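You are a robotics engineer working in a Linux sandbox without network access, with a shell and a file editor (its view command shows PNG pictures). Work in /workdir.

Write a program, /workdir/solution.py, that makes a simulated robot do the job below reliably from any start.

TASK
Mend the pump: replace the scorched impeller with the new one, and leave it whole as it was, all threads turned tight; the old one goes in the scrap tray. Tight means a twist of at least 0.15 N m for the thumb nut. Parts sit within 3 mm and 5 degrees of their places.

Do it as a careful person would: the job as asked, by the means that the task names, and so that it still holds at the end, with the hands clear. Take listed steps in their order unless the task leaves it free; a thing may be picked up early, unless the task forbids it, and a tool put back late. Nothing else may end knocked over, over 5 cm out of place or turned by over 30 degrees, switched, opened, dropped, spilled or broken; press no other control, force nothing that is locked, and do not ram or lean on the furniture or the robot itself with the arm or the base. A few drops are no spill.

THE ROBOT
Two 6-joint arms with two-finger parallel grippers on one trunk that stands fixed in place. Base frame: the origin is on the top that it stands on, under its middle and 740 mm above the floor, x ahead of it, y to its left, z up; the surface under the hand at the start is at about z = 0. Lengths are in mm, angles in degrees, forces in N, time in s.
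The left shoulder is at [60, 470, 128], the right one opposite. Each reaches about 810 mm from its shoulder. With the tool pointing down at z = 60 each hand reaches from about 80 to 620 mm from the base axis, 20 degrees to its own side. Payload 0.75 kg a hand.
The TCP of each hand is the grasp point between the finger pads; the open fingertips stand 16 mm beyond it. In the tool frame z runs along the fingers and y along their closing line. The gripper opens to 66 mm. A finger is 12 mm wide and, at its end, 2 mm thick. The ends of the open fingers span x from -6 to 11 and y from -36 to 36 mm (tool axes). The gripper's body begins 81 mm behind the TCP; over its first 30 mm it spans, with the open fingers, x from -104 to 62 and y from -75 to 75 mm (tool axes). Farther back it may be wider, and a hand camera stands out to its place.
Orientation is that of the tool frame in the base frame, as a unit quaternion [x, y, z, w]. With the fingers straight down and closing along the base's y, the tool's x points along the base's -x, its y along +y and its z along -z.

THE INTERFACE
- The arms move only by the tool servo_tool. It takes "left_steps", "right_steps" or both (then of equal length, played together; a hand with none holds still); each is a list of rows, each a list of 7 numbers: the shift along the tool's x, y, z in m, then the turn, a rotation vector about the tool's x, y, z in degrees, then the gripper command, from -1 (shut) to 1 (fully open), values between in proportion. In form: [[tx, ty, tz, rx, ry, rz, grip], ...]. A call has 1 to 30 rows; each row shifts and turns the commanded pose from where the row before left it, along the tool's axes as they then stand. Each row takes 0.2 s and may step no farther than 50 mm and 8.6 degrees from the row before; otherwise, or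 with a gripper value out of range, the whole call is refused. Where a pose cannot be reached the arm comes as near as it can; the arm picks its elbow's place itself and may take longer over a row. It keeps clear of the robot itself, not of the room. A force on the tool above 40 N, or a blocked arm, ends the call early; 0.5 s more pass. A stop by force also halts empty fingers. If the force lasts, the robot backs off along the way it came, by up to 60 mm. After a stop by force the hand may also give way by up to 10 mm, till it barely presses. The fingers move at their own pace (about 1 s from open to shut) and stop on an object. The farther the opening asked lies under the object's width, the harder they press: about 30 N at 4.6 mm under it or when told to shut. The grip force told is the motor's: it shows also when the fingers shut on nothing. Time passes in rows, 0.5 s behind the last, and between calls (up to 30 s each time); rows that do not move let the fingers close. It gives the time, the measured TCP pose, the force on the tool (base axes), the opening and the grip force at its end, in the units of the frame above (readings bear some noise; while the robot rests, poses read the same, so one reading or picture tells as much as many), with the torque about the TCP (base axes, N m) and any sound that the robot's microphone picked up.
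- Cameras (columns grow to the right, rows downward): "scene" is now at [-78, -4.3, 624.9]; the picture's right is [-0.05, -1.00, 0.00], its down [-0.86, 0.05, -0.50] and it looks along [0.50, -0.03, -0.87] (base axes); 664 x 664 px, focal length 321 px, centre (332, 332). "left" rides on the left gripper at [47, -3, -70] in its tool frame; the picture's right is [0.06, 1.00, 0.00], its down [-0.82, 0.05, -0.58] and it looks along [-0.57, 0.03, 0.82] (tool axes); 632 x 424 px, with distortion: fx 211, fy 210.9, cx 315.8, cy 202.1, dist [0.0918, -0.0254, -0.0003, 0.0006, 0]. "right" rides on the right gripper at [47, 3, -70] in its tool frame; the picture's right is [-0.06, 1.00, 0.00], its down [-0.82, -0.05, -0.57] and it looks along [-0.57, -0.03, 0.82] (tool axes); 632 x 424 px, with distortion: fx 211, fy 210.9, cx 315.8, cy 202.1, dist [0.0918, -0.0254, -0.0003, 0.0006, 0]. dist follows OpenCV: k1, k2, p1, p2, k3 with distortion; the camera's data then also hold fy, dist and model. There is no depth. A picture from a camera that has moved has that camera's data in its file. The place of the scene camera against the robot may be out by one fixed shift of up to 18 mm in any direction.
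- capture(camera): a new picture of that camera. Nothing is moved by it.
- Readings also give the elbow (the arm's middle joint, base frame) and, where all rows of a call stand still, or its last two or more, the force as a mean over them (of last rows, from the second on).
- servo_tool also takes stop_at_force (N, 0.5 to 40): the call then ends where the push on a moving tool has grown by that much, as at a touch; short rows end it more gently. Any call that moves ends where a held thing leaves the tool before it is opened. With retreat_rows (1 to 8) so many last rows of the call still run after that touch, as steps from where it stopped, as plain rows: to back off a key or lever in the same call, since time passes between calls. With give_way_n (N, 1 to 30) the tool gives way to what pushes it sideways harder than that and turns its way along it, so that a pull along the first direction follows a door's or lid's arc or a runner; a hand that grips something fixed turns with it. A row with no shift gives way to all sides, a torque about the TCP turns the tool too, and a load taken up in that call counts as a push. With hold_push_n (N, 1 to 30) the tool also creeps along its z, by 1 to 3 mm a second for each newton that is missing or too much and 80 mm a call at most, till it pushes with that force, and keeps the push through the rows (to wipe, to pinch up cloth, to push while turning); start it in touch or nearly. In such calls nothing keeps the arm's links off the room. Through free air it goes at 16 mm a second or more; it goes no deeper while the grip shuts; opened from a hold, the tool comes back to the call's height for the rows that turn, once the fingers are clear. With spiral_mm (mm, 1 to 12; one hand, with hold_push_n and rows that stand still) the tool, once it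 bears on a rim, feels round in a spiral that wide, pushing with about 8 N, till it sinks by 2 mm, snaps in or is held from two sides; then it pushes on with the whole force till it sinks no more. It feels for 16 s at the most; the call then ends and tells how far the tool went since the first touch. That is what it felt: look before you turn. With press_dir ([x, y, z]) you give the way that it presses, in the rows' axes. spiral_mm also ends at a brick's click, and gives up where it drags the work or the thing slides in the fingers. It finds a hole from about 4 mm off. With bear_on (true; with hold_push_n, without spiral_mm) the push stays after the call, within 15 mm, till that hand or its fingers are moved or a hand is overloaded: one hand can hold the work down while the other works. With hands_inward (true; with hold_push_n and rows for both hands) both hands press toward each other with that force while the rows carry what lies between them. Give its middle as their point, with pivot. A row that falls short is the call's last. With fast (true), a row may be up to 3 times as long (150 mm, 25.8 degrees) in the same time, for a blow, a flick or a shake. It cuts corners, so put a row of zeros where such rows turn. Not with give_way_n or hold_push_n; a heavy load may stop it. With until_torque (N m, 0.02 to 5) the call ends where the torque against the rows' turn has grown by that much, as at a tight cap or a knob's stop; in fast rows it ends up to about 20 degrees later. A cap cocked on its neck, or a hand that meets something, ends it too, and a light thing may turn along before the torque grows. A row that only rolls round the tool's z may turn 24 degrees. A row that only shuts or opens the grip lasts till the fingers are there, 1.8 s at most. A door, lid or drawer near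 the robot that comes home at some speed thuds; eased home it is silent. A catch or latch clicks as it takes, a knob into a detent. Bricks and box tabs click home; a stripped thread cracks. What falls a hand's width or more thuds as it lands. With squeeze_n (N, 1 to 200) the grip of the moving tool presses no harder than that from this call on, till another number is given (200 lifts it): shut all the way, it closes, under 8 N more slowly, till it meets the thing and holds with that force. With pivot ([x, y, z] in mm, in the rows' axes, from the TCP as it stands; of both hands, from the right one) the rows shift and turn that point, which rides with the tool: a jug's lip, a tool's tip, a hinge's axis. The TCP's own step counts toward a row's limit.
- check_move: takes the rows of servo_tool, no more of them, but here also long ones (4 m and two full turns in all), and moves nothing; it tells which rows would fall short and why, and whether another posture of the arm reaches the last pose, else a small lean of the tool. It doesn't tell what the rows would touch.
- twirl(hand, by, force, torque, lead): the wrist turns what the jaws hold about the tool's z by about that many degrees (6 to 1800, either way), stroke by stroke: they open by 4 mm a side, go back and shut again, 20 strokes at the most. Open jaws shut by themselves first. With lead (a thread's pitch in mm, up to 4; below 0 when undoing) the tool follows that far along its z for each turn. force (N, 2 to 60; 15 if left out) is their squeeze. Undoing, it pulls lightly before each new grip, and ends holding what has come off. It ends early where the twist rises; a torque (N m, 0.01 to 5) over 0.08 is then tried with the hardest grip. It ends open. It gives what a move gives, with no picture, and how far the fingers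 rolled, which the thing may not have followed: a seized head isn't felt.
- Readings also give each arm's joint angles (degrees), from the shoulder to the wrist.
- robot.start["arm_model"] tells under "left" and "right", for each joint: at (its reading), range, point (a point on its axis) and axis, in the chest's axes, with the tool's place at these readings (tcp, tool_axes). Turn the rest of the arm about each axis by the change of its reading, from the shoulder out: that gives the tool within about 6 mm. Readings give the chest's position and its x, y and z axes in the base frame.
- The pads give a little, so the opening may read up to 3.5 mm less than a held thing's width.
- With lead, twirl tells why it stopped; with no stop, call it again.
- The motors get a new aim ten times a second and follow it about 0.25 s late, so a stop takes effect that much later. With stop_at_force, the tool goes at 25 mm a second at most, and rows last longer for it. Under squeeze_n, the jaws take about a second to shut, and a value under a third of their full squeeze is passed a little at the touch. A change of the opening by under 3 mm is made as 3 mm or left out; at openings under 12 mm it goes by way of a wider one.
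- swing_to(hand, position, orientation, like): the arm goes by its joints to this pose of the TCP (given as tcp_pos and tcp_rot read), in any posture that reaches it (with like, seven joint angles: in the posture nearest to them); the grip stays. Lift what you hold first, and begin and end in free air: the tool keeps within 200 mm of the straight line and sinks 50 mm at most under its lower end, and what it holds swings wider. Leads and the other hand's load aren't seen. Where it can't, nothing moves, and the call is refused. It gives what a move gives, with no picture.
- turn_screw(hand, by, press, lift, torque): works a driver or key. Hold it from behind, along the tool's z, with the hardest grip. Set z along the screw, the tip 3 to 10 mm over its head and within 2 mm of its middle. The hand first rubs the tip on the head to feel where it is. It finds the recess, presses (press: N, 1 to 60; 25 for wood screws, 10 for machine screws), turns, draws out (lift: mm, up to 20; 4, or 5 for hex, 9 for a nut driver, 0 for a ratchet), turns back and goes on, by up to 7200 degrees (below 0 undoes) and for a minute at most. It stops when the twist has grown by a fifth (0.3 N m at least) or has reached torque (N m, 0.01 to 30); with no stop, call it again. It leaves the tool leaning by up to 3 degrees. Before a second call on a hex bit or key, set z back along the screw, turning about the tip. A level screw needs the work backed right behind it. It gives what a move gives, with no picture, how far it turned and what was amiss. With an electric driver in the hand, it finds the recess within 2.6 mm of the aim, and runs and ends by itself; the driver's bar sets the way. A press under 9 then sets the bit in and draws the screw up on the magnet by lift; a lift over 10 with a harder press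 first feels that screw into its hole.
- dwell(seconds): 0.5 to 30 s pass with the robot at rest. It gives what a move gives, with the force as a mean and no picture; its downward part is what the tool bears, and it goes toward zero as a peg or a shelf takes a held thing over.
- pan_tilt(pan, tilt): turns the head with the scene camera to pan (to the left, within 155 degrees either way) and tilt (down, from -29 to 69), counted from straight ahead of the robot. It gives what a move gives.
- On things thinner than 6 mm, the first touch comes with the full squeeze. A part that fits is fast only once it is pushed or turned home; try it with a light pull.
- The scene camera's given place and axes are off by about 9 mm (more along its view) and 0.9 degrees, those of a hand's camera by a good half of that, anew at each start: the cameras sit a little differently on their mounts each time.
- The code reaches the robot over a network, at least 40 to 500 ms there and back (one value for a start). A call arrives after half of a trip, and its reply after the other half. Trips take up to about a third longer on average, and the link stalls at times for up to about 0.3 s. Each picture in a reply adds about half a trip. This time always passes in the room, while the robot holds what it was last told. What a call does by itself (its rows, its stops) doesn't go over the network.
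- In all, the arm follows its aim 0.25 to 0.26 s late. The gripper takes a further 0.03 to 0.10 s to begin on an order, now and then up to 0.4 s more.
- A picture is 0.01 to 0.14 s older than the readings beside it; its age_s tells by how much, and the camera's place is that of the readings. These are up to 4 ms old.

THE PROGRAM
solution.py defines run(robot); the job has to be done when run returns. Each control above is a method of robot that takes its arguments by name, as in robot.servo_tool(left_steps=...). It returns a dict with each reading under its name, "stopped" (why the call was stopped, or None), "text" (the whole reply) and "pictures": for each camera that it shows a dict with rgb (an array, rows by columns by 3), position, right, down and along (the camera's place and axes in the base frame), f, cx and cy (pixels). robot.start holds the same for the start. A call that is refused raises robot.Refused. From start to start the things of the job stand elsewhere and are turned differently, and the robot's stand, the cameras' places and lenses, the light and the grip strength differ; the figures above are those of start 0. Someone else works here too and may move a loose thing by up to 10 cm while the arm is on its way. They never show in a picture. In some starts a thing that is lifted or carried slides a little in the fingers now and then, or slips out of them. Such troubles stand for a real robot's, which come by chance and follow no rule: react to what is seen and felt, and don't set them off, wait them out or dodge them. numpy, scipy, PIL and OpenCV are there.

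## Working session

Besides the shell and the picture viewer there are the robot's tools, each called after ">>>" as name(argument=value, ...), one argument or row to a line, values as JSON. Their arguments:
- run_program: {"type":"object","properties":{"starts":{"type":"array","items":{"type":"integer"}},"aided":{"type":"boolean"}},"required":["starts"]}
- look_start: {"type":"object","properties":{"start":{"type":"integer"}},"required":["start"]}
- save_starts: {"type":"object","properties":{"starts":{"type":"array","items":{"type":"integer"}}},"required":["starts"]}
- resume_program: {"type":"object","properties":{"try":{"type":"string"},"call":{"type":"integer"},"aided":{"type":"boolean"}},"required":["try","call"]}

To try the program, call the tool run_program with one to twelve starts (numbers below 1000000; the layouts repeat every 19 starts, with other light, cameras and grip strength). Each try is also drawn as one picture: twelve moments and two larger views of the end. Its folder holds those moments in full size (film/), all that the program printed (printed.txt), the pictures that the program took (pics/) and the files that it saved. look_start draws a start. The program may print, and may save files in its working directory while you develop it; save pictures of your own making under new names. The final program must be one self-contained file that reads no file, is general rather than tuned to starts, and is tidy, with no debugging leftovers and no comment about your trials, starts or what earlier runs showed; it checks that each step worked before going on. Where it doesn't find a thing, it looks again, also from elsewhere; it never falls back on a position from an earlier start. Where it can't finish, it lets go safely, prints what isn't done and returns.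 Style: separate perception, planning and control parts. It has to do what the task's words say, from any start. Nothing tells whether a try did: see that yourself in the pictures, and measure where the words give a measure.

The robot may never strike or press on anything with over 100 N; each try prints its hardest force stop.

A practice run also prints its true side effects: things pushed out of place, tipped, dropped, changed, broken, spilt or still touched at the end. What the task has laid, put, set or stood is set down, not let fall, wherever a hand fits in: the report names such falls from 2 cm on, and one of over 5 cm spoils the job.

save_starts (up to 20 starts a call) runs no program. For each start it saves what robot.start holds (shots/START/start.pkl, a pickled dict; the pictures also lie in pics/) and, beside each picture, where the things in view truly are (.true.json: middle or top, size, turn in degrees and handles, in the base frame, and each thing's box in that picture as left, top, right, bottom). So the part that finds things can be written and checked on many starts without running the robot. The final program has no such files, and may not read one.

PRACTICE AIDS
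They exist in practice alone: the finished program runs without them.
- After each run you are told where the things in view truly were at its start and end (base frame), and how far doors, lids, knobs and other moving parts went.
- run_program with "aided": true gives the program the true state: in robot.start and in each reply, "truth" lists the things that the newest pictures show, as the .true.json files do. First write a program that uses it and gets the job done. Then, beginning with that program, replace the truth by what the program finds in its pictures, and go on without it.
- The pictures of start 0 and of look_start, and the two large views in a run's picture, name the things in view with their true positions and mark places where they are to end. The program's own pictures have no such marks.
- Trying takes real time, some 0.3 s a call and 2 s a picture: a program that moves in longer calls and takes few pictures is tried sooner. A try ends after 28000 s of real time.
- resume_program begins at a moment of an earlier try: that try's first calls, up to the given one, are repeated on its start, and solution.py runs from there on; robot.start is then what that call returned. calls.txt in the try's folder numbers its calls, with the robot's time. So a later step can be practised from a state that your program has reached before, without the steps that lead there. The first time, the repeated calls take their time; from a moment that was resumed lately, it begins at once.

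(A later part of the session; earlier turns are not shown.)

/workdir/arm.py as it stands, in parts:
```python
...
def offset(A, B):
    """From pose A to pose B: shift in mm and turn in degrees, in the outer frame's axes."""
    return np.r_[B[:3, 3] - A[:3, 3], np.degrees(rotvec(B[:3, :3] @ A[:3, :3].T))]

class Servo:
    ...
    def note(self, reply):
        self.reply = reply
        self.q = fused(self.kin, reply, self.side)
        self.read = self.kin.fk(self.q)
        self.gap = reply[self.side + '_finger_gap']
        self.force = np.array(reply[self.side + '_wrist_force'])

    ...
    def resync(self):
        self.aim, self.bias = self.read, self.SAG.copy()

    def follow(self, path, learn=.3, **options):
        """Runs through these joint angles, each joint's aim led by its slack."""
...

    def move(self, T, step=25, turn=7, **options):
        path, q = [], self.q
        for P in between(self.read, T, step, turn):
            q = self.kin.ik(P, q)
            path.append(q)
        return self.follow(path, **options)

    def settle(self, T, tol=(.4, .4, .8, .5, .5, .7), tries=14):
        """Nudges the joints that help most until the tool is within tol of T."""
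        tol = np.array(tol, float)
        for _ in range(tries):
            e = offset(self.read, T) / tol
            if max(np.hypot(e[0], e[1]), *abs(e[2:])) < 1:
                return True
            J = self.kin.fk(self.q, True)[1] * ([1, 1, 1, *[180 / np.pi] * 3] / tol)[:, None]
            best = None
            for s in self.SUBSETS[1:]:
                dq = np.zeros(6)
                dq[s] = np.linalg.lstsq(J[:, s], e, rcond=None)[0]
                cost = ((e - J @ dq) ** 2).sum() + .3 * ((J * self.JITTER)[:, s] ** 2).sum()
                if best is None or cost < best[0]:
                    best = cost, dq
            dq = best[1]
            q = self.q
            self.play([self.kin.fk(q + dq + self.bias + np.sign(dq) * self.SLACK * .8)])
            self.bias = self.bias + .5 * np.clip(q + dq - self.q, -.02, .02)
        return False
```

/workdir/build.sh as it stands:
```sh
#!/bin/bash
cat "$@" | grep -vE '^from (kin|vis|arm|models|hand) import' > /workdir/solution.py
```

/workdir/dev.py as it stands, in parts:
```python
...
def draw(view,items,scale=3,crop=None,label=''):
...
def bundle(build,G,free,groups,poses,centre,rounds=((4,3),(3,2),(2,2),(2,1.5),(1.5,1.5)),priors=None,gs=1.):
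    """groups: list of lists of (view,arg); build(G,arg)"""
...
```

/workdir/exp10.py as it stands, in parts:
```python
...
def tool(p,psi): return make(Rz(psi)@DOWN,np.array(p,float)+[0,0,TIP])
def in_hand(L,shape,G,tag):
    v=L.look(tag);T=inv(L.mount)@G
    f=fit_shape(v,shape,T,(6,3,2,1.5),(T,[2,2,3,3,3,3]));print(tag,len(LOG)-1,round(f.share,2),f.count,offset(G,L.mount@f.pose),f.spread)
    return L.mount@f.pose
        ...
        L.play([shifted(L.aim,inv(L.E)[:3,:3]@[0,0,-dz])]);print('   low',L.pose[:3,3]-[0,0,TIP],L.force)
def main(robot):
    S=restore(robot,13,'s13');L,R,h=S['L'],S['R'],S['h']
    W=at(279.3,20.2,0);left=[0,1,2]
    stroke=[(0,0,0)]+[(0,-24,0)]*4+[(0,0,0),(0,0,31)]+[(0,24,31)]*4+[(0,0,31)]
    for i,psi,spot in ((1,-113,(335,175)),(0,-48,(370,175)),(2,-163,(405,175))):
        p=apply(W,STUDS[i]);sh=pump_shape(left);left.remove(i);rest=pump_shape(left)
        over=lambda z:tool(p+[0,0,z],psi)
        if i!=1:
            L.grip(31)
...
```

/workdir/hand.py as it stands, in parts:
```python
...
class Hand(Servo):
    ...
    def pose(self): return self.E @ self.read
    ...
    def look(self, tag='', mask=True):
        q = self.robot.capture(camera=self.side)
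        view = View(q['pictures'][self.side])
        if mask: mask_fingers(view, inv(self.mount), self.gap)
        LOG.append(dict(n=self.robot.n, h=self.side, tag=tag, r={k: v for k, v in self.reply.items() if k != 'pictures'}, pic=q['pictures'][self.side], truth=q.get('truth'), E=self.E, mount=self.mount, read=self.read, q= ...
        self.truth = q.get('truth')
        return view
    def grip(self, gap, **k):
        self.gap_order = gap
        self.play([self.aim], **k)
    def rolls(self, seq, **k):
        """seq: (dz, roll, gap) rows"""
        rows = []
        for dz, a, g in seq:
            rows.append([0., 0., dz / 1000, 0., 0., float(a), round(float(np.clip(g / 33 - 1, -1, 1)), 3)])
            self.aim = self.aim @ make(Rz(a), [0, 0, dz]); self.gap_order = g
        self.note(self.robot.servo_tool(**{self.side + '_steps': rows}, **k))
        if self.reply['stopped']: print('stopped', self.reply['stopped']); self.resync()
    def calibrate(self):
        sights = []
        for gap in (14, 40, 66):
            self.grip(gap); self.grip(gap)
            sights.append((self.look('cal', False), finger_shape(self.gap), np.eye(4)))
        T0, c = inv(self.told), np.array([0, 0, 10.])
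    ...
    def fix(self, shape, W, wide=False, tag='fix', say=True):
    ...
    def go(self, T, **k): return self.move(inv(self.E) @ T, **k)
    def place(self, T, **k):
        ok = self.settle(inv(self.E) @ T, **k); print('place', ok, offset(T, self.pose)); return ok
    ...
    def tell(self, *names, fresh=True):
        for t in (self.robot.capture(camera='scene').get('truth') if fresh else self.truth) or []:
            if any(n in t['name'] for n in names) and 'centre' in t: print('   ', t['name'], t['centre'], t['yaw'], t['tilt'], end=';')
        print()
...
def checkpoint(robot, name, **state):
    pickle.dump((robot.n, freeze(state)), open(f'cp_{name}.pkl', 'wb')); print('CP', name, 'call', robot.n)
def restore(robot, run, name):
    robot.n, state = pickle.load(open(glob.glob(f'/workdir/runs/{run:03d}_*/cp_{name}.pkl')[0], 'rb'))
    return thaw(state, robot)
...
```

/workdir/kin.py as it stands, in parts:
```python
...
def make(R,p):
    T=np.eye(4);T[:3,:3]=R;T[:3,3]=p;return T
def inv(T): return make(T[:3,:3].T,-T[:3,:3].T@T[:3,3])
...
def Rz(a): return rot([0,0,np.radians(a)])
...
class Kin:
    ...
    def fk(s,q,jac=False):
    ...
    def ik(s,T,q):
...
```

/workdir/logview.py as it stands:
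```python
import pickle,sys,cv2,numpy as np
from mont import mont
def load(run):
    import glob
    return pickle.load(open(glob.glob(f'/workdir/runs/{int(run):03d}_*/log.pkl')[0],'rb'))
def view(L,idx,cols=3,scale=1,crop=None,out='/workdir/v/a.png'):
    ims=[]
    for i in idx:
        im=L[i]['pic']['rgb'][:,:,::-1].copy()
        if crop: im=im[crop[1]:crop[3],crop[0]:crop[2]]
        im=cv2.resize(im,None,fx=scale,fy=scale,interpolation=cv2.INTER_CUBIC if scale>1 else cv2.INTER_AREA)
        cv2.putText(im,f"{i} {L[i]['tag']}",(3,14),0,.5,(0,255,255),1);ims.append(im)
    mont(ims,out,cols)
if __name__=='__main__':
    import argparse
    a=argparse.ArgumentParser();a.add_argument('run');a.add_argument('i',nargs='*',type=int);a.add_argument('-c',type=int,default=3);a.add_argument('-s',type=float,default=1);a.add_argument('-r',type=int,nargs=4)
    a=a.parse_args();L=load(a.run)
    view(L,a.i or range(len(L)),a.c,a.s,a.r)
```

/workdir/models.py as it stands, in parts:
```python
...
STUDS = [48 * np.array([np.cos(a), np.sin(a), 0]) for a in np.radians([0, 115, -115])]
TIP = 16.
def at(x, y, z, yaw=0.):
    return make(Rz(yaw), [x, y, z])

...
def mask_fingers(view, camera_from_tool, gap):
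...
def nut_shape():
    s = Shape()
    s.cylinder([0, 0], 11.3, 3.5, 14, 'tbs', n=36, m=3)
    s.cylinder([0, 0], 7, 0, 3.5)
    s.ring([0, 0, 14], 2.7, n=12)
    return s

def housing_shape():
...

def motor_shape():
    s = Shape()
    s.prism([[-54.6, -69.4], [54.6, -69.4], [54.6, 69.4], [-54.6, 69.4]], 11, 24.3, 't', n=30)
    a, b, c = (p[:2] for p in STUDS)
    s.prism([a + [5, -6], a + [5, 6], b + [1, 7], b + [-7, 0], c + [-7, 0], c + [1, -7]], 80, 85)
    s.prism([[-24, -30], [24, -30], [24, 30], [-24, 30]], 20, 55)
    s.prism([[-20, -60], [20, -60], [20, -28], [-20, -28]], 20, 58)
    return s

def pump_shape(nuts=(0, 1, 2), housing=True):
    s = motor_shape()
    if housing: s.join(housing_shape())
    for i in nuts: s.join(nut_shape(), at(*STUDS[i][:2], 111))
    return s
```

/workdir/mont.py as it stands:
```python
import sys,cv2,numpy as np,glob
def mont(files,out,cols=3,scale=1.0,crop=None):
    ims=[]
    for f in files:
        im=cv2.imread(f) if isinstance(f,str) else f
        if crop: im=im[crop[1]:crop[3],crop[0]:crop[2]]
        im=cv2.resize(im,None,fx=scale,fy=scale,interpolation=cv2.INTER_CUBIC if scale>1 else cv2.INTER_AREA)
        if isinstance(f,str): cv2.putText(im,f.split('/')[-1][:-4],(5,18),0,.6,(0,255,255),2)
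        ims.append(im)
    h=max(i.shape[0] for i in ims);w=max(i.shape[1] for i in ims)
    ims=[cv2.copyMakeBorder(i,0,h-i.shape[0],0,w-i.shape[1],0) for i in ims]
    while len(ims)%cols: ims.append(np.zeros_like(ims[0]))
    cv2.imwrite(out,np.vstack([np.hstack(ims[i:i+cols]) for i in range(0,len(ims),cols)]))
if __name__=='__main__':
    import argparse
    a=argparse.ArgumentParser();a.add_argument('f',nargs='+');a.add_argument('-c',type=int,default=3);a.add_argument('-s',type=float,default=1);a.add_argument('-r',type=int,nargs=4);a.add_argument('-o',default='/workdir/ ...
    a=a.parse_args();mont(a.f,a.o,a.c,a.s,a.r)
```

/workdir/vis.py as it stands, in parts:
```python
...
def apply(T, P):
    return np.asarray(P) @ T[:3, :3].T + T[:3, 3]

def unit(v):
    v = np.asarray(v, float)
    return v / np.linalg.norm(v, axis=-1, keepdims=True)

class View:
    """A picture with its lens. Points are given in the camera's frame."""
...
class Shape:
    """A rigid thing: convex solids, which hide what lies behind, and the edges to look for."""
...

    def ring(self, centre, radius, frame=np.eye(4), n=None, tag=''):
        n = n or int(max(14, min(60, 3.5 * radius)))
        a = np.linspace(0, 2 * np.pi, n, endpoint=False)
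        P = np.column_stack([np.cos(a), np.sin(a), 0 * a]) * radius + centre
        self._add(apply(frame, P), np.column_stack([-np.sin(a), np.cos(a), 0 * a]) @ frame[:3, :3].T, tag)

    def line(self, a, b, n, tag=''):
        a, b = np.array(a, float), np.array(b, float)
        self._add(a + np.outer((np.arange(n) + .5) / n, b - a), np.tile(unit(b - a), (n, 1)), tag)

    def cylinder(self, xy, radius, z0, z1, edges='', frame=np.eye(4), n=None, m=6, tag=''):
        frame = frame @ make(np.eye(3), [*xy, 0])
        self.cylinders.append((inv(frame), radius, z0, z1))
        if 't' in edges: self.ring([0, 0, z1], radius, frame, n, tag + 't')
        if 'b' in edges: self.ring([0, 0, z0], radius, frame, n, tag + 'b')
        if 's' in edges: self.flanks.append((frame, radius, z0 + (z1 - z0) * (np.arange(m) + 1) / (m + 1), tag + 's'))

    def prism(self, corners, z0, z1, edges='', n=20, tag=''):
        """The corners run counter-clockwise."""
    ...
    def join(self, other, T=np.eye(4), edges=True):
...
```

View /workdir/v/a.png

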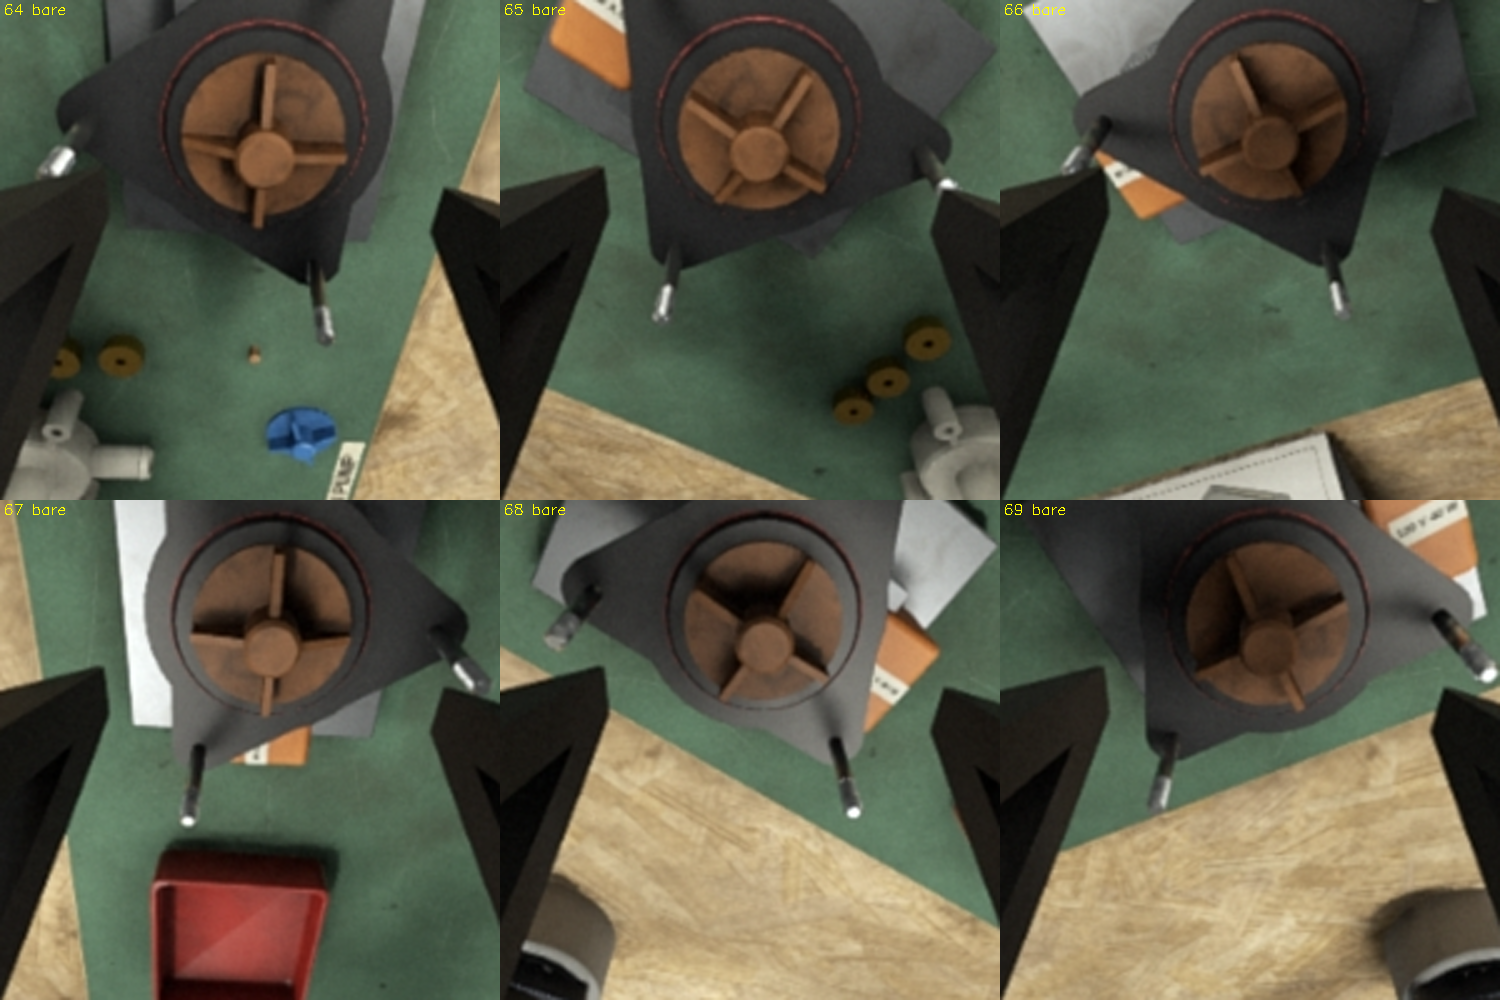

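View /workdir/v/b.png

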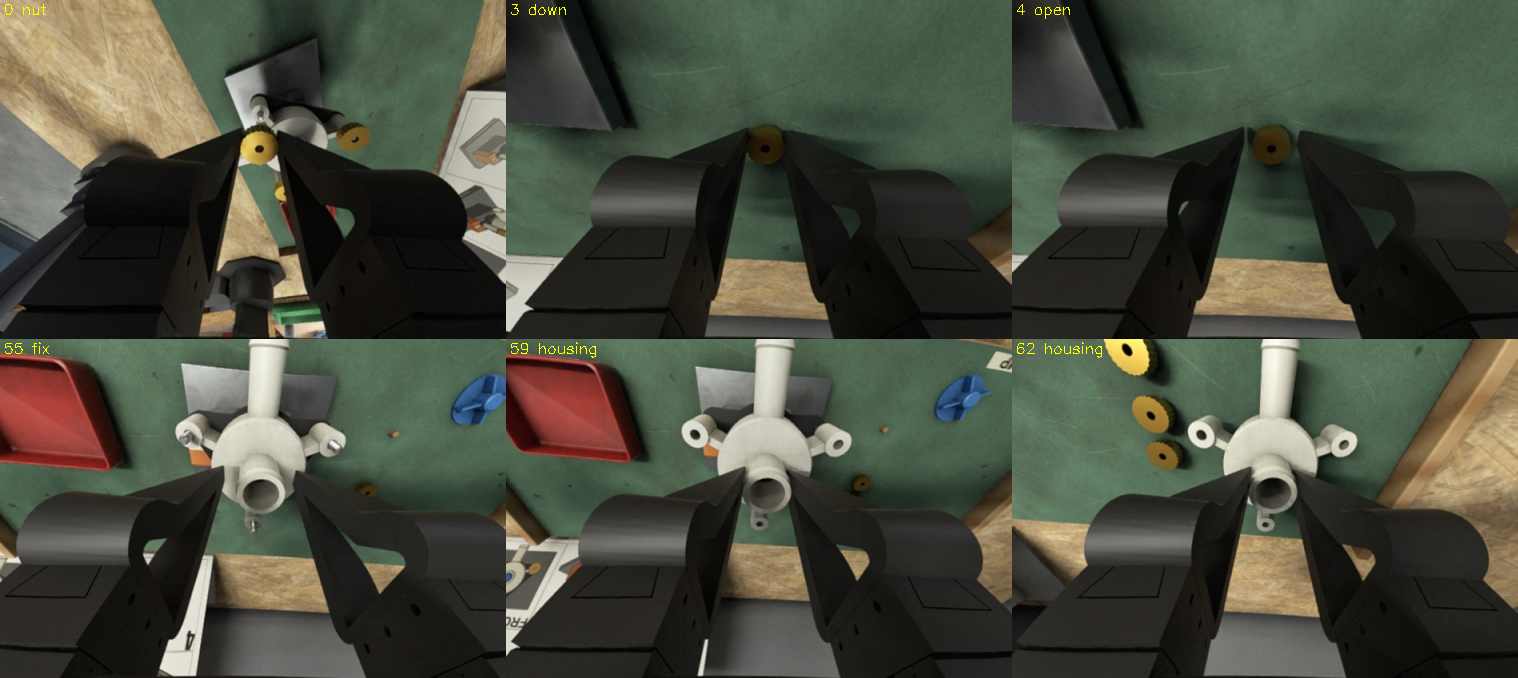

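```bash
cd /workdir && python - <<'E'
s=open('vis.py').read()
s=s.replace('''    def ring(self, centre, radius, frame=np.eye(4), n=None, tag=''):
        n = n or int(max(14, min(60, 3.5 * radius)))
        a = np.linspace(0, 2 * np.pi, n, endpoint=False)
''','''    def ring(self, centre, radius, frame=np.eye(4), n=None, tag='', span=(0, 360)):
        n = n or int(max(14, min(60, 3.5 * radius)))
        a = np.radians(span[0] + (span[1] - span[0]) * (np.arange(n) + .5) / n)
''')
open('vis.py','w').write(s)
E
cat > fit7.py <<'E'
from dev import *
from models import *
import pickle
L=load(14)
def motor(G,arg=None):
    s=Shape()
    bx0,bx1,by=G['bx0'],G['bx1'],G['by']
    s.prism([[bx0,-by],[bx1,-by],[bx1,by],[bx0,by]],11,G['bz'],'t',n=24)
    P=[p[:2] for p in STUDS];rl=G['rl'];zf=85
    corners=[]
    for i in range(3):
        a,b,c=P[i-1],P[i],P[(i+1)%3]
        n0=unit([(b-a)[1],-(b-a)[0]]);n1=unit([(c-b)[1],-(c-b)[0]])
        a0,a1=np.degrees(np.arctan2(*n0[::-1])),np.degrees(np.arctan2(*n1[::-1]));a1=a0+(a1-a0)%360
        s.ring([*b,zf],rl,n=8,span=(a0,a1))
        for t0,t1 in ((0,.22),(.78,1)): s.line([*(b+(c-b)*t0+n1*rl),zf],[*(b+(c-b)*t1+n1*rl),zf],8)
        am=np.degrees(np.arctan2(*n1[::-1]));s.ring([0,0,zf],G['rc'],n=10,span=(am-18,am+18))
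        corners+=[b+n0*rl,b+unit(n0+n1)*rl,b+n1*rl]
        s.cylinder(b,G['rs'],85,G['zs'],'s',m=10);s.cylinder(b,G['rt'],G['zs'],123,'t',n=8)
    s.prism(corners,80,85);s.cylinder([0,0],G['rc'],60,85)
    s.ring([0,0,G['zr']],G['rr'],n=50)
    s.prism([[-24, -30], [24, -30], [24, 30], [-24, 30]], 20, 55)
    s.prism([[-20, -60], [20, -60], [20, -28], [-20, -28]], 20, 58)
    return s
def impeller(G):
    s=Shape()
    s.cylinder([0,0],G['rd'],0,G['zd'],'t',n=48)
    s.cylinder([0,0],G['rh'],0,17,'t',n=20)
    for k in range(4):
        R=Rz(90*k+G['yaw']);w=G['w']
        c=[(R@[x,y,0])[:2] for x,y in ((6,-w),(G['rv'],-w),(G['rv'],w),(6,w))]
        s.prism(c,0,G['zv'])
        for y in (-w,w): s.line(R@[8,y,G['zv']],R@[G['rv']-1,y,G['zv']],6)
        s.line(R@[G['rv'],-w,G['zv']],R@[G['rv'],w,G['zv']],1)
    return s
def build(G,arg): return motor(G).join(impeller(G),at(0,0,89))
G=dict(bx0=-54.6,bx1=54.6,by=69.4,bz=24.3,rl=7.4,rc=33,rs=2.5,zs=119,rt=1.7,zr=86,rr=28,rd=22,zd=3,rh=6.5,yaw=0,w=1.2,rv=21.5,zv=13)
if __name__=='__main__':
    W=at(279.3,20.2,0);groups=[];poses=[]
    for l in L[64:70]:
        v=View(l['pic']);mask_fingers(v,inv(l['mount']),l['gap']);groups.append([(v,0)]);poses.append(inv(l['E']@l['read']@l['mount'])@W)
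    G,poses=bundle(build,G,[k for k in G if k not in('zs',)],groups,poses,[0,0,100],rounds=((5,3),(3,2),(3,2),(2,2),(2,1.5),(1.5,1.5),(1.5,1.5)),priors=[(T,[3,3,3,1,1,1]) for T in poses])
    pickle.dump((G,poses),open('G7.pkl','wb'))
    mont([draw(g[0][0],[(build(G,0),T)],2.6,[210,50,420,270]) for g,T in zip(groups,poses)],'v/a.png',3)
E
python fit7.py
```

```text
share 0.574 0.53 step 0.62
share 0.651 0.62 step 0.57
share 0.708 0.64 step 0.7
share 0.734 0.68 step 0.67
share 0.748 0.7 step 0.92
share 0.803 0.75 step 0.23
share 0.811 0.77 step 0.18
{'bx0': -54.45, 'bx1': 54.32, 'by': 69.32, 'bz': 24.35, 'rl': 8.79, 'rc': 35.76, 'rs': 2.39, 'zs': 119.0, 'rt': 1.48, 'zr': 88.35, 'rr': 27.77, 'rd': 21.96, 'zd': 2.97, 'rh': 6.27, 'yaw': -0.0, 'w': 1.21, 'rv': 21.47, 'zv': 12.11}
```

View /workdir/v/a.png

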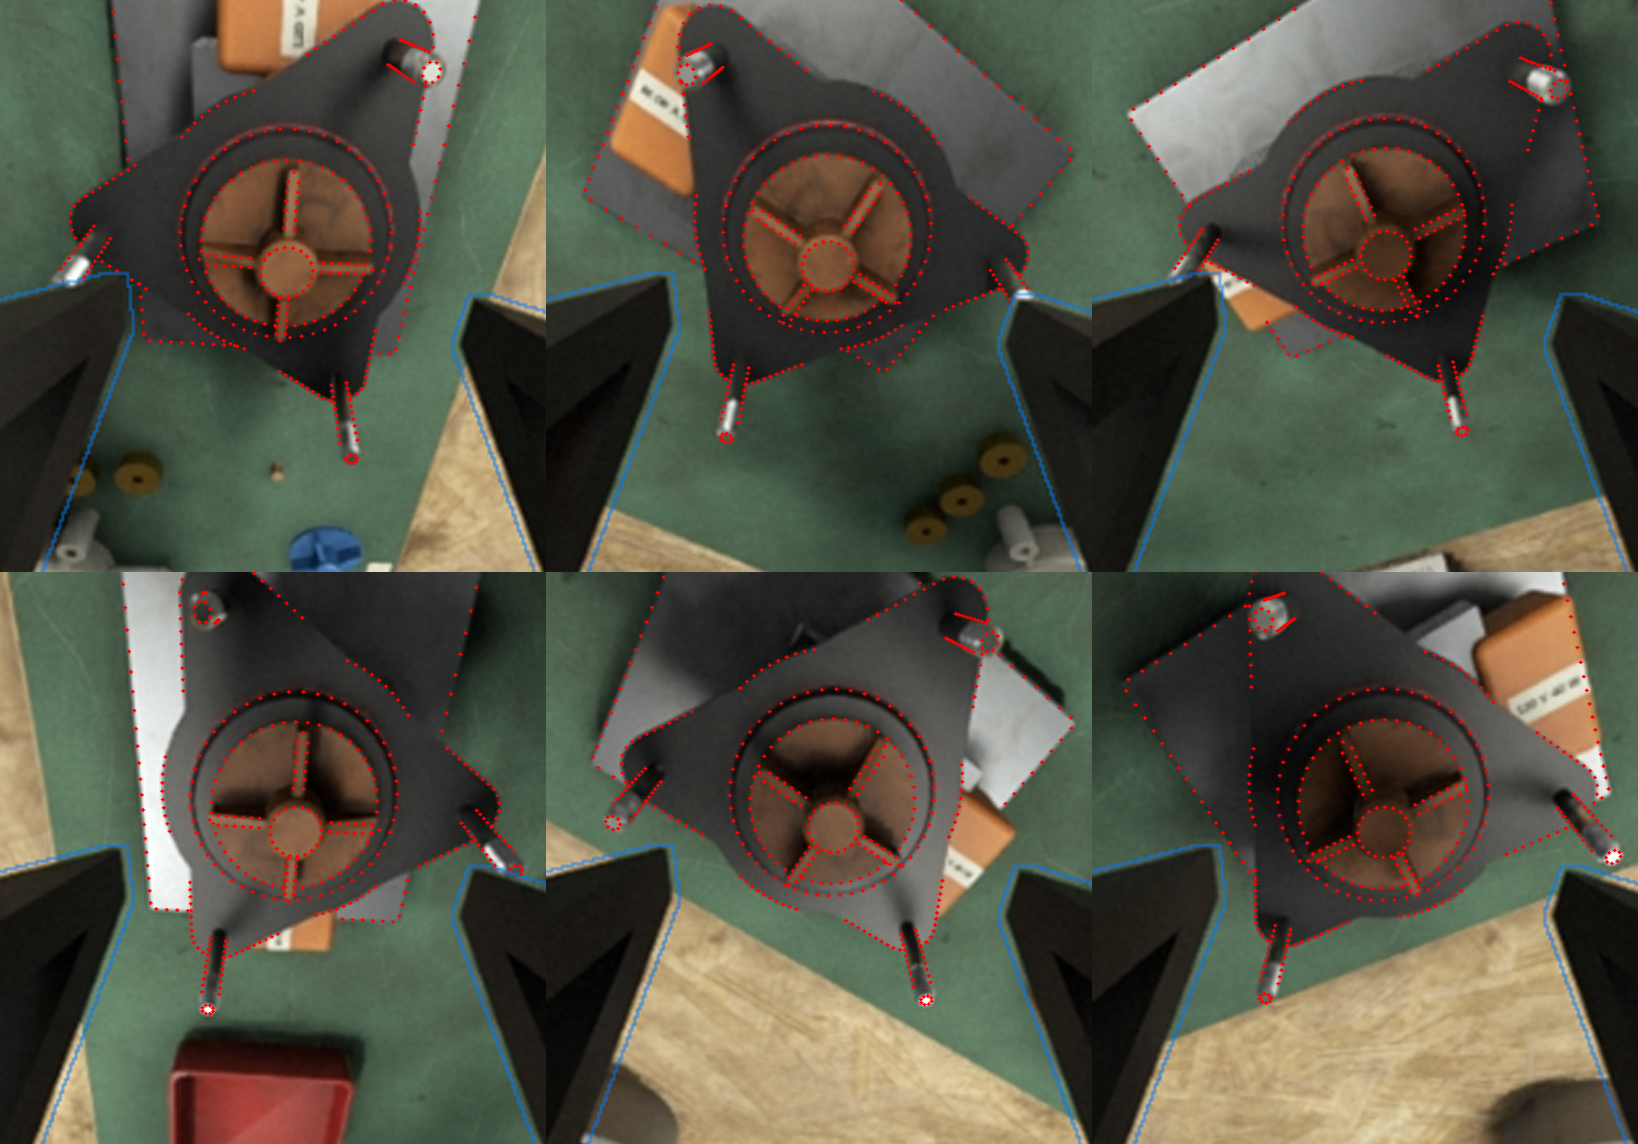

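```bash
cd /workdir && python - <<'E'
s=open('models.py').read()
a=s.index('def motor_shape');
s=s[:a]+'''def motor_shape():
    s = Shape()
    s.prism([[-54.5, -69.4], [54.5, -69.4], [54.5, 69.4], [-54.5, 69.4]], 11, 24.3, 't', n=24)
    s.prism([[-24, -30], [24, -30], [24, 30], [-24, 30]], 20, 55)
    s.prism([[-20, -60], [20, -60], [20, -28], [-20, -28]], 20, 58)
    lobe, corners = 8.9, []
    for i in range(3):
        a, b, c = (STUDS[k % 3][:2] for k in (i - 1, i, i + 1))
        normals = [unit([d[1], -d[0]]) for d in (b - a, c - b)]
        first, last = (np.degrees(np.arctan2(n[1], n[0])) for n in normals)
        s.ring([*b, 85], lobe, n=8, span=(first, first + (last - first) % 360))
        for part in ((0, .22), (.78, 1)):
            s.line(*([*(b + (c - b) * t + lobe * normals[1]), 85] for t in part), 7)
        s.ring([0, 0, 85], 35.9, n=9, span=(last - 18, last + 18))
        corners += [b + lobe * n for n in (normals[0], unit(sum(normals)), normals[1])]
        s.cylinder(b, 2.4, 85, 119, 's', m=10)
        s.cylinder(b, 1.5, 119, 123, 't', n=8)
    s.prism(corners, 80, 85)
    s.cylinder([0, 0], 35.9, 60, 85)
    s.cylinder([0, 0], 27.8, 85, 88.3, 't', n=44)
    return s

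def impeller_shape():
    s = Shape()
    s.cylinder([0, 0], 22, 0, 3, 't', n=48)
    s.cylinder([0, 0], 6.3, 0, 17, 't', n=20)
    for k in range(4):
        F = at(0, 0, 0, 90 * k)
        s.prism(apply(F, [[6, -1.2, 0], [21.5, -1.2, 0], [21.5, 1.2, 0], [6, 1.2, 0]])[:, :2], 0, 12.1)
        for y in (-1.2, 1.2):
            s.line(*apply(F, [[8, y, 12.1], [20.5, y, 12.1]]), 6)
    return s

def pump_shape(nuts=(0, 1, 2), housing=True, impeller=False):
    s = motor_shape()
    if housing: s.join(housing_shape())
    if impeller: s.join(impeller_shape(), at(0, 0, 89))
    for i in nuts: s.join(nut_shape(), at(*STUDS[i][:2], 111))
    return s
'''
open('models.py','w').write(s)
s=open('exp10.py').read()
open('common.py','w').write(s[:s.index('def main')])
E
cat > exp11.py <<'E'
def main(robot):
    S=restore(robot,14,'h2');L,R=S['L'],S['R']
    W=at(279.3,20.2,0);sh=pump_shape((),False,True);bare=pump_shape((),False)
    # new impeller pictures
    for psi in (0,-90,-180):
        L.go(tool([230,237,60],psi));L.look('new')
    L.go(tool([230,237,160],0))
    over=lambda z:tool([279.3,20.2,z],0)
    L.grip(53);L.go(over(150));L.fix(sh,W,True);L.go(over(128),step=5);L.place(over(128));L.fix(sh,W)
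    L.go(over(108),step=4);L.place(over(108));L.fix(sh,W)
    L.go(over(93),step=3);L.place(over(91.5));L.fix(sh,W)
    checkpoint(robot,'i0',L=L,R=R)
    L.grip(0);print('gap',L.gap,L.force);G=inv(L.pose)@W@at(0,0,89)
    for z in (95,99,103,108,114,122,140):
        L.go(over(z),step=2);print(L.pose[:3,3]-[0,0,TIP],L.force,L.gap);G=in_hand(L,impeller_shape(),G,'imp');L.tell('motor','scor',fresh=False)
    checkpoint(robot,'i1',L=L,R=R)
    L.go(tool([325,20,140],0));L.look('shaft')
    L.go(tool([279,-20,140],-90));L.look('shaft')
    L.go(tool([279,65,140],90));L.look('shaft')
    L.go(tool([234,20,140],-180));L.look('shaft')
    L.go(tool([279,20,140],0))
E
./build.sh kin.py arm.py vis.py models.py hand.py common.py exp11.py
```

```text
(no output)
```

>>> resume_program(
  try="014_start0",
  call=355,
  aided=true,
)

```text
start 0: the program ran to its end; ended at 730 s after 94 calls; force stops 1, the hardest at 40 N; side effects: none; picture: runs/015_start0/film.png
truly, at the start (base frame, mm): pump housing middle [273.0, 20.0, 113.0], turned -90.0 degrees; new impeller middle [230.0, 237.0, 20.0], turned 24.0 degrees; thumb nut middle [327.0, 20.0, 118.0], turned -90.0 degrees; thumb nut middle [259.0, 64.0, 118.0], turned -90.0 degrees; thumb nut middle [259.0, -23.0, 118.0], turned -90.0 degrees; scorched impeller middle [279.0, 20.0, 98.0], turned -90.0 degrees; pump scrap top [281.0, -195.0, 15.0], turned -90.0 degrees; pump motor middle [280.0, 20.0, 67.0], turned -90.0 degrees; scrap tray middle [281.0, -195.0, 25.0], turned -90.0 degrees; pump job board middle [341.0, 20.0, 17.0], turned -90.0 degrees; pump leaflet middle [611.0, -250.0, 133.0], turned -90.0 degrees
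truly, at the end (base frame, mm): pump housing middle [385.0, 262.0, 39.0], turned -88.0 degrees; new impeller middle [230.0, 236.0, 20.0], turned 24.0 degrees; thumb nut middle [371.0, 175.0, 18.0], turned -111.0 degrees; thumb nut middle [338.0, 172.0, 18.0], turned 141.0 degrees; thumb nut middle [400.0, 175.0, 18.0], turned -10.0 degrees; scorched impeller middle [304.0, 3.0, 98.0], turned -106.0 degrees; pump scrap top [282.0, -196.0, 15.0], turned -90.0 degrees; pump motor middle [305.0, 3.0, 67.0], turned -106.0 degrees; pump job board middle [341.0, 19.0, 17.0], turned -90.0 degrees; scrap tray middle [282.0, -196.0, 25.0], turned -90.0 degrees; pump leaflet middle [611.0, -250.0, 133.0], turned -90.0 degrees
fix 3 0.8 242 [-6.85  1.74  6.52 -0.19 -0.56 -1.04]
place False [-37.43 117.13   0.7    4.77   6.71 -33.41]
fix 4 0.85 100 [ 2.85 -6.55 -4.64  0.43  0.8   1.44]
place False [-50.12 108.02 -15.85   6.98   7.67 -25.13]
fix 5 0.88 90 [ 0.24  0.12 -1.36 -0.26 -0.5   0.52]
place False [-47.26  94.77 -41.53  11.19   9.19 -14.46]
fix 6 0.82 49 [ 2.41  0.24  1.46  0.22  0.79 -0.18]
CP i0 call 418
gap 0.0 [-2.   3.2  0.5]
[231.57 114.45  34.84] [-0.2  1.8 -0.1] 0.0
imp 7 0.0 0 [-0. -0.  0. -0. -0.  0.] [99. 99. 99. 99. 99. 99.]
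    scorched impeller [280.0, 18.0, 98.0] -90.0 0;    pump motor [281.0, 18.0, 67.0] -90.0 0;
[237.98 112.15  36.36] [-1.5  3.2 -0.1] 0.0
imp 8 0.0 0 [-0. -0.  0. -0. -0. -0.] [99. 99. 99. 99. 99. 99.]
    scorched impeller [284.0, 17.0, 98.0] -92.0 0;    pump motor [285.0, 17.0, 67.0] -92.0 0;
[233.29 115.71  34.52] [-0.6  1.1  0. ] 0.0
imp 9 0.0 0 [-0. -0.  0. -0.  0. -0.] [99. 99. 99. 99. 99. 99.]
    pump motor [285.0, 17.0, 67.0] -93.0 0;
stopped stopped in row 3 (left hand): the force on the tool passed its limit at 40 N (the readings are from after the stop); the commanded pose is now the measured one
[238.14 130.07  27.22] [-0.8  2.4 -0.9] 0.0
imp 10 0.0 0 [-0. -0.  0.  0.  0.  0.] [99. 99. 99. 99. 99. 99.]
    pump motor [285.0, 17.0, 67.0] -93.0 0;
[270.31  19.69 119.68] [-9.9 15.1  2.4] 0.0
imp 11 0.0 0 [-0. -0.  0.  0.  0. -0.] [99. 99. 99. 99. 99. 99.]
    scorched impeller [288.0, -42.0, 119.0] -98.0 29;    pump motor [291.0, -27.0, 93.0] -98.0 29;
[274.63  21.52 120.44] [-10.2  13.1   2.5] 0.0
imp 12 0.0 0 [-0. -0.  0.  0.  0. -0.] [99. 99. 99. 99. 99. 99.]
    scorched impeller [289.0, -40.0, 119.0] -100.0 29;    pump motor [293.0, -26.0, 92.0] -100.0 29;
[284.15  22.93 140.61] [-2.8  7.9 -2.5] 0.0
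imp 13 0.0 0 [-0. -0.  0.  0.  0. -0.] [99. 99. 99. 99. 99. 99.]
    scorched impeller [293.0, -22.0, 115.0] -101.0 19;    pump motor [296.0, -12.0, 86.0] -101.0 19;
CP i1 call 440
```

```bash
cd /workdir; python - <<'E'
from logview import *
L=load(15)
print([(i,l['tag']) for i,l in enumerate(L)])
n=len(L)
view(L,[0,1,2,n-4,n-3,n-2,n-1,6],4,2.6,(240,60,390,260))
E
```

```text
[(0, 'new'), (1, 'new'), (2, 'new'), (3, 'fix'), (4, 'fix'), (5, 'fix'), (6, 'fix'), (7, 'imp'), (8, 'imp'), (9, 'imp'), (10, 'imp'), (11, 'imp'), (12, 'imp'), (13, 'imp'), (14, 'shaft'), (15, 'shaft'), (16, 'shaft'), (17, 'shaft')]
```

View /workdir/v/a.png

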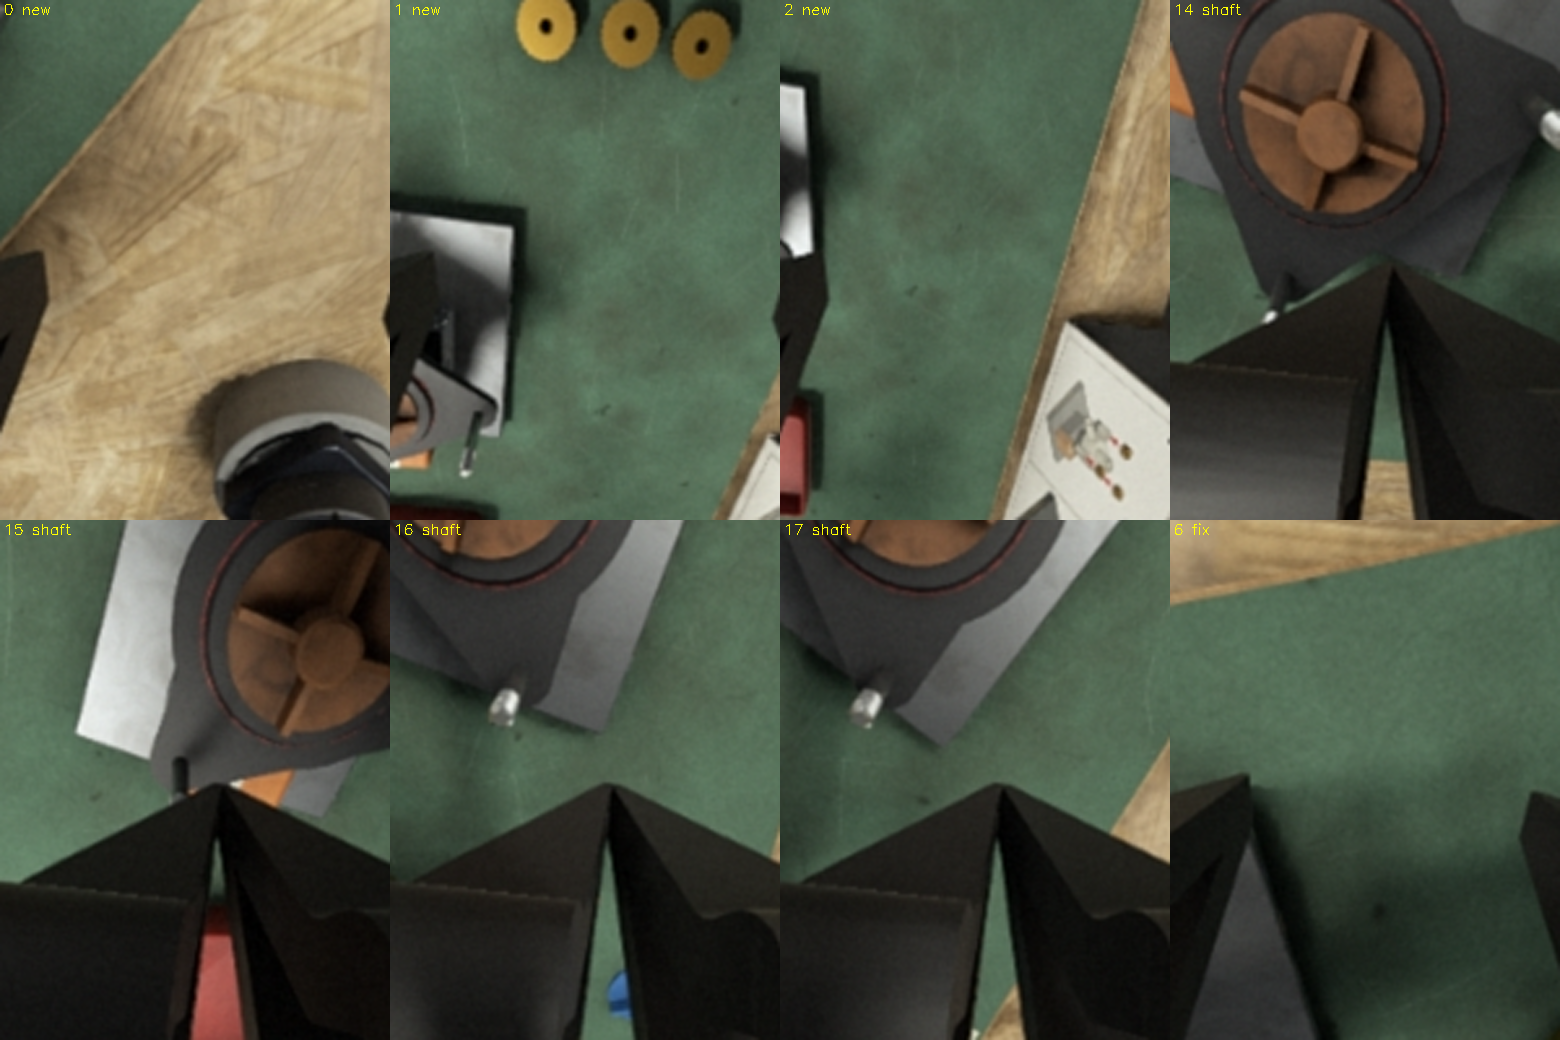

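```bash
cd /workdir && python - <<'E'
import pickle,glob
C=pickle.load(open('runs/014_start0/calls.pkl','rb'))
for n,name,a,r in C[-7:]:
    print(n,name,len(a.get('left_steps',[])),r['stopped'],r.get('left_joint angles'),r.get('left_tcp_pos'),[l for l in r['text'].split('\n') if not l.startswith(('left_','right','chest','head'))])
print(C[-3][3].keys())
E
```

```text
349 servo_tool 10 None [65.6, 30.4, 0.0, 56.6, -2.1, 92.6, -142.2] [274.8, 13.9, 172.6] ['t: 560.8', "left joints allow a turn about the tool's z of: [30.0, -310.0]"]
350 servo_tool 1 None [65.4, 30.4, 0.0, 60.7, -2.1, 88.8, -142.5] [276.5, 15.2, 151.5] ['t: 561.7', "left joints allow a turn about the tool's z of: [30.0, -310.0]"]
351 capture 0 None None None ['taken']
352 servo_tool 23 None [65.8, 30.1, 0.0, 59.5, -2.3, 90.1, -175.1] [273.9, 14.7, 159.8] ['t: 564.0', 'left hand out of reach, approached as far as the arm can: row 7 (row 7: joint 6 at its end (1 is at the shoulder); short by 1.0 mm and 7.0 degrees)', "left joints allow a turn about the tool's z of: [0.0, -350.0]"]
353 servo_tool 30 None [84.8, 36.1, 0.0, 46.0, -4.3, 97.9, -142.7] [122.3, -48.4, 177.2] ['t: 570.6', "left joints allow a turn about the tool's z of: [30.0, -310.0]"]
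354 servo_tool 2 None [86.8, 37.7, 0.0, 42.9, -4.2, 99.4, -154.4] [103.6, -55.0, 178.7] ['t: 571.6', "left joints allow a turn about the tool's z of: [20.0, -330.0]"]
355 capture 0 None None None ['taken']
dict_keys(['stopped', 'text', 't', 'left_tcp_pos', 'left_tcp_rot', 'left_wrist_force', 'left_torque', 'left_finger_gap', 'left_grip_force', 'left_joint angles', 'left_elbow', 'right_tcp_pos', 'right_tcp_rot', 'right_wrist_force', 'right_torque', 'right_finger_gap', 'right_grip_force', 'right_joint angles', 'right_elbow', "left joints allow a turn about the tool's z of", 'chest position', 'chest axes', 'head pan, tilt'])
```

```bash
cd /workdir && python - <<'E'
s=open('arm.py').read()
s=s.replace('''            if self.reply['stopped']:
                print('stopped', self.reply['stopped'])
                self.resync()
                return False
        return True
''','''            if self.lost(): return False
        return True

    def lost(self):
        lag = offset(self.read, self.aim)
        if self.reply['stopped'] or 'out of reach' in self.reply['text'] or np.linalg.norm(lag[:3]) > 45 or np.linalg.norm(lag[3:]) > 12:
            print('stopped', self.reply['stopped'], lag, [l for l in self.reply['text'].split('\\n') if 'reach' in l])
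            self.resync()
            return True
        return False

    def solve(self, T):
        q = self.kin.ik(T, self.q)
        q[5] = (q[5] + np.pi) % (2 * np.pi) - np.pi
        assert abs(offset(self.kin.fk(q), T)).max() < .5 and (q > self.kin.rng[:, 0] + .03).all() and (q < self.kin.rng[:, 1] - .03).all(), ('unreachable', T, np.degrees(q))
        return q
''')
a=s.index('    def move(');b=s.index('    def settle')
s=s[:a]+'''    def move(self, T, step=25, turn=7, **options):
        goal, start = self.solve(T), self.read[:3, 3]
        turned = np.degrees(abs(goal - self.q)[[0, 3, 4, 5]].max())
        n = int(np.ceil(max(np.linalg.norm(T[:3, 3] - start) / step, turned / turn, np.linalg.norm(offset(self.read, T)[3:]) / turn, 1)))
        path = []
        for t in np.arange(1, n + 1) / n:
            q = self.q + t * (goal - self.q)
            path.append(self.kin.ik(make(self.kin.fk(q)[:3, :3], start + t * (T[:3, 3] - start)), q))
        return self.follow(path, **options)

'''+s[b:]
open('arm.py','w').write(s)
s=open('exp11.py').read()
s=s.replace("    W=at(","    L.note(CALLS14[-2][3]);L.resync();L.go(tool([230,150,190],-200))\n    W=at(",1).replace("for psi in (0,-90,-180):","for psi in (-180,-90,0):").replace("def main","CALLS14=pickle.load(open('/workdir/runs/014_start0/calls.pkl','rb'))\ndef main")
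s=s.replace("L.go(tool([279,65,140],90));L.look('shaft')\n    L.go(tool([234,20,140],-180));L.look('shaft')\n    L.go(tool([279,20,140],0))","L.go(tool([234,20,140],-180));L.look('shaft')\n    L.go(tool([279,65,140],90));L.look('shaft')\n    L.go(tool([279,20,140],0));checkpoint(robot,'i2',L=L,R=R)")
open('exp11.py','w').write(s)
E
./build.sh kin.py arm.py vis.py models.py hand.py common.py exp11.py
```

```text
(no output)
```

>>> resume_program(
  try="014_start0",
  call=355,
  aided=true,
)

```text
start 0: the program ran to its end; ended at 650 s after 66 calls; force stops 0; side effects: pump impeller old is still touched; picture: runs/016_start0/film.png
truly, at the start (base frame, mm): pump housing middle [273.0, 20.0, 113.0], turned -90.0 degrees; new impeller middle [230.0, 237.0, 20.0], turned 24.0 degrees; thumb nut middle [327.0, 20.0, 118.0], turned -90.0 degrees; thumb nut middle [259.0, 64.0, 118.0], turned -90.0 degrees; thumb nut middle [259.0, -23.0, 118.0], turned -90.0 degrees; scorched impeller middle [279.0, 20.0, 98.0], turned -90.0 degrees; pump scrap top [281.0, -195.0, 15.0], turned -90.0 degrees; pump motor middle [280.0, 20.0, 67.0], turned -90.0 degrees; scrap tray middle [281.0, -195.0, 25.0], turned -90.0 degrees; pump job board middle [341.0, 20.0, 17.0], turned -90.0 degrees; pump leaflet middle [611.0, -250.0, 133.0], turned -90.0 degrees
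truly, at the end (base frame, mm): pump housing middle [385.0, 262.0, 39.0], turned -88.0 degrees; new impeller middle [230.0, 237.0, 20.0], turned 24.0 degrees; thumb nut middle [371.0, 176.0, 18.0], turned -111.0 degrees; thumb nut middle [338.0, 173.0, 18.0], turned 141.0 degrees; thumb nut middle [400.0, 176.0, 18.0], turned -10.0 degrees; scorched impeller middle [275.0, 17.0, 146.0], turned -89.0 degrees; pump scrap top [281.0, -195.0, 15.0], turned -90.0 degrees; pump motor middle [278.0, 20.0, 67.0], turned -88.0 degrees; pump job board middle [341.0, 20.0, 17.0], turned -90.0 degrees; scrap tray middle [281.0, -195.0, 25.0], turned -90.0 degrees; pump leaflet middle [611.0, -250.0, 133.0], turned -90.0 degrees
fix 3 0.77 303 [-1.06 -0.1   0.23  0.15 -0.15  0.03]
place True [-0.02 -0.19  0.19  0.47 -0.08  0.11]
fix 4 0.76 287 [ 0.66 -0.26 -0.02 -0.11  0.04 -0.  ]
place True [-0.21  0.26 -0.52 -0.05 -0.26 -0.02]
fix 5 0.77 282 [ 0.66  0.22 -0.03  0.09 -0.02  0.14]
place True [ 0.03  0.26  0.37 -0.09  0.21  0.12]
fix 6 0.81 283 [ 0.58  0.11  0.09 -0.02  0.06  0.08]
CP i0 call 396
gap 41.9 [-1.9  4.  -0.2]
[279.73  20.89  92.46] [-0.4  2.8 -9. ] 41.9
imp 7 0.84 81 [ 0.36 -0.13 -0.6   0.58  0.93  0.07] [0.16 0.1  0.28 0.39 0.43 0.29]
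    scorched impeller [278.0, 20.0, 98.0] -89.0 0;    pump motor [279.0, 20.0, 67.0] -88.0 0;
[279.84  21.12  98.55] [-2.8  5.5 -3.4] 41.9
imp 8 0.8 78 [ 0.33 -0.09 -0.35  0.34  0.37 -0.02] [0.2  0.12 0.32 0.43 0.45 0.3 ]
    scorched impeller [278.0, 20.0, 104.0] -89.0 0;    pump motor [278.0, 20.0, 67.0] -88.0 0;
[279.9   21.1  100.65] [ 0.   3.4 -3.6] 41.9
imp 9 0.78 76 [ 0.08 -0.07 -0.17  0.14  0.03  0.08] [0.2  0.13 0.32 0.44 0.45 0.31]
    scorched impeller [278.0, 20.0, 106.0] -89.0 0;    pump motor [278.0, 20.0, 67.0] -88.0 0;
[278.26  20.39 108.  ] [ 0.5 -0.8 -1.1] 41.9
imp 10 0.71 69 [ 0.24 -0.25 -0.59  0.48 -0.36  0.33] [0.2  0.17 0.38 0.52 0.56 0.33]
    scorched impeller [276.0, 19.0, 113.0] -89.0 0;    pump motor [278.0, 20.0, 67.0] -88.0 0;
[279.12  19.29 114.09] [-1.2  2.5 -1.1] 41.9
imp 11 0.73 71 [ 0.06 -0.05  0.07  0.18  0.31  0.11] [0.2  0.15 0.35 0.5  0.54 0.3 ]
    scorched impeller [277.0, 18.0, 119.0] -89.0 1;    pump motor [278.0, 20.0, 67.0] -88.0 0;
[279.44  19.09 123.49] [ 0.3  1.4 -2.2] 41.9
imp 12 0.78 75 [-0.29  0.51  0.85 -1.25  0.61 -0.74] [0.22 0.1  0.33 0.38 0.43 0.25]
    scorched impeller [277.0, 18.0, 129.0] -89.0 1;    pump motor [278.0, 20.0, 67.0] -88.0 0;
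[279.69  19.07 139.49] [ 0.4  1.2 -2.2] 41.9
imp 13 0.82 80 [-0.08 -0.08  0.08  0.09 -0.03  0.3 ] [0.2  0.1  0.31 0.39 0.36 0.24]
    scorched impeller [276.0, 18.0, 145.0] -89.0 0;    pump motor [278.0, 20.0, 67.0] -88.0 0;
CP i1 call 411
CP i2 call 421
```

```bash
cd /workdir; python - <<'E'
from logview import *
L=load(16)
print([(i,l['tag']) for i,l in enumerate(L)])
n=len(L)
view(L,[0,1,2,n-4,n-3,n-2,n-1,6],4,2.6,(240,40,390,240))
E
```

```text
[(0, 'new'), (1, 'new'), (2, 'new'), (3, 'fix'), (4, 'fix'), (5, 'fix'), (6, 'fix'), (7, 'imp'), (8, 'imp'), (9, 'imp'), (10, 'imp'), (11, 'imp'), (12, 'imp'), (13, 'imp'), (14, 'shaft'), (15, 'shaft'), (16, 'shaft'), (17, 'shaft')]
```

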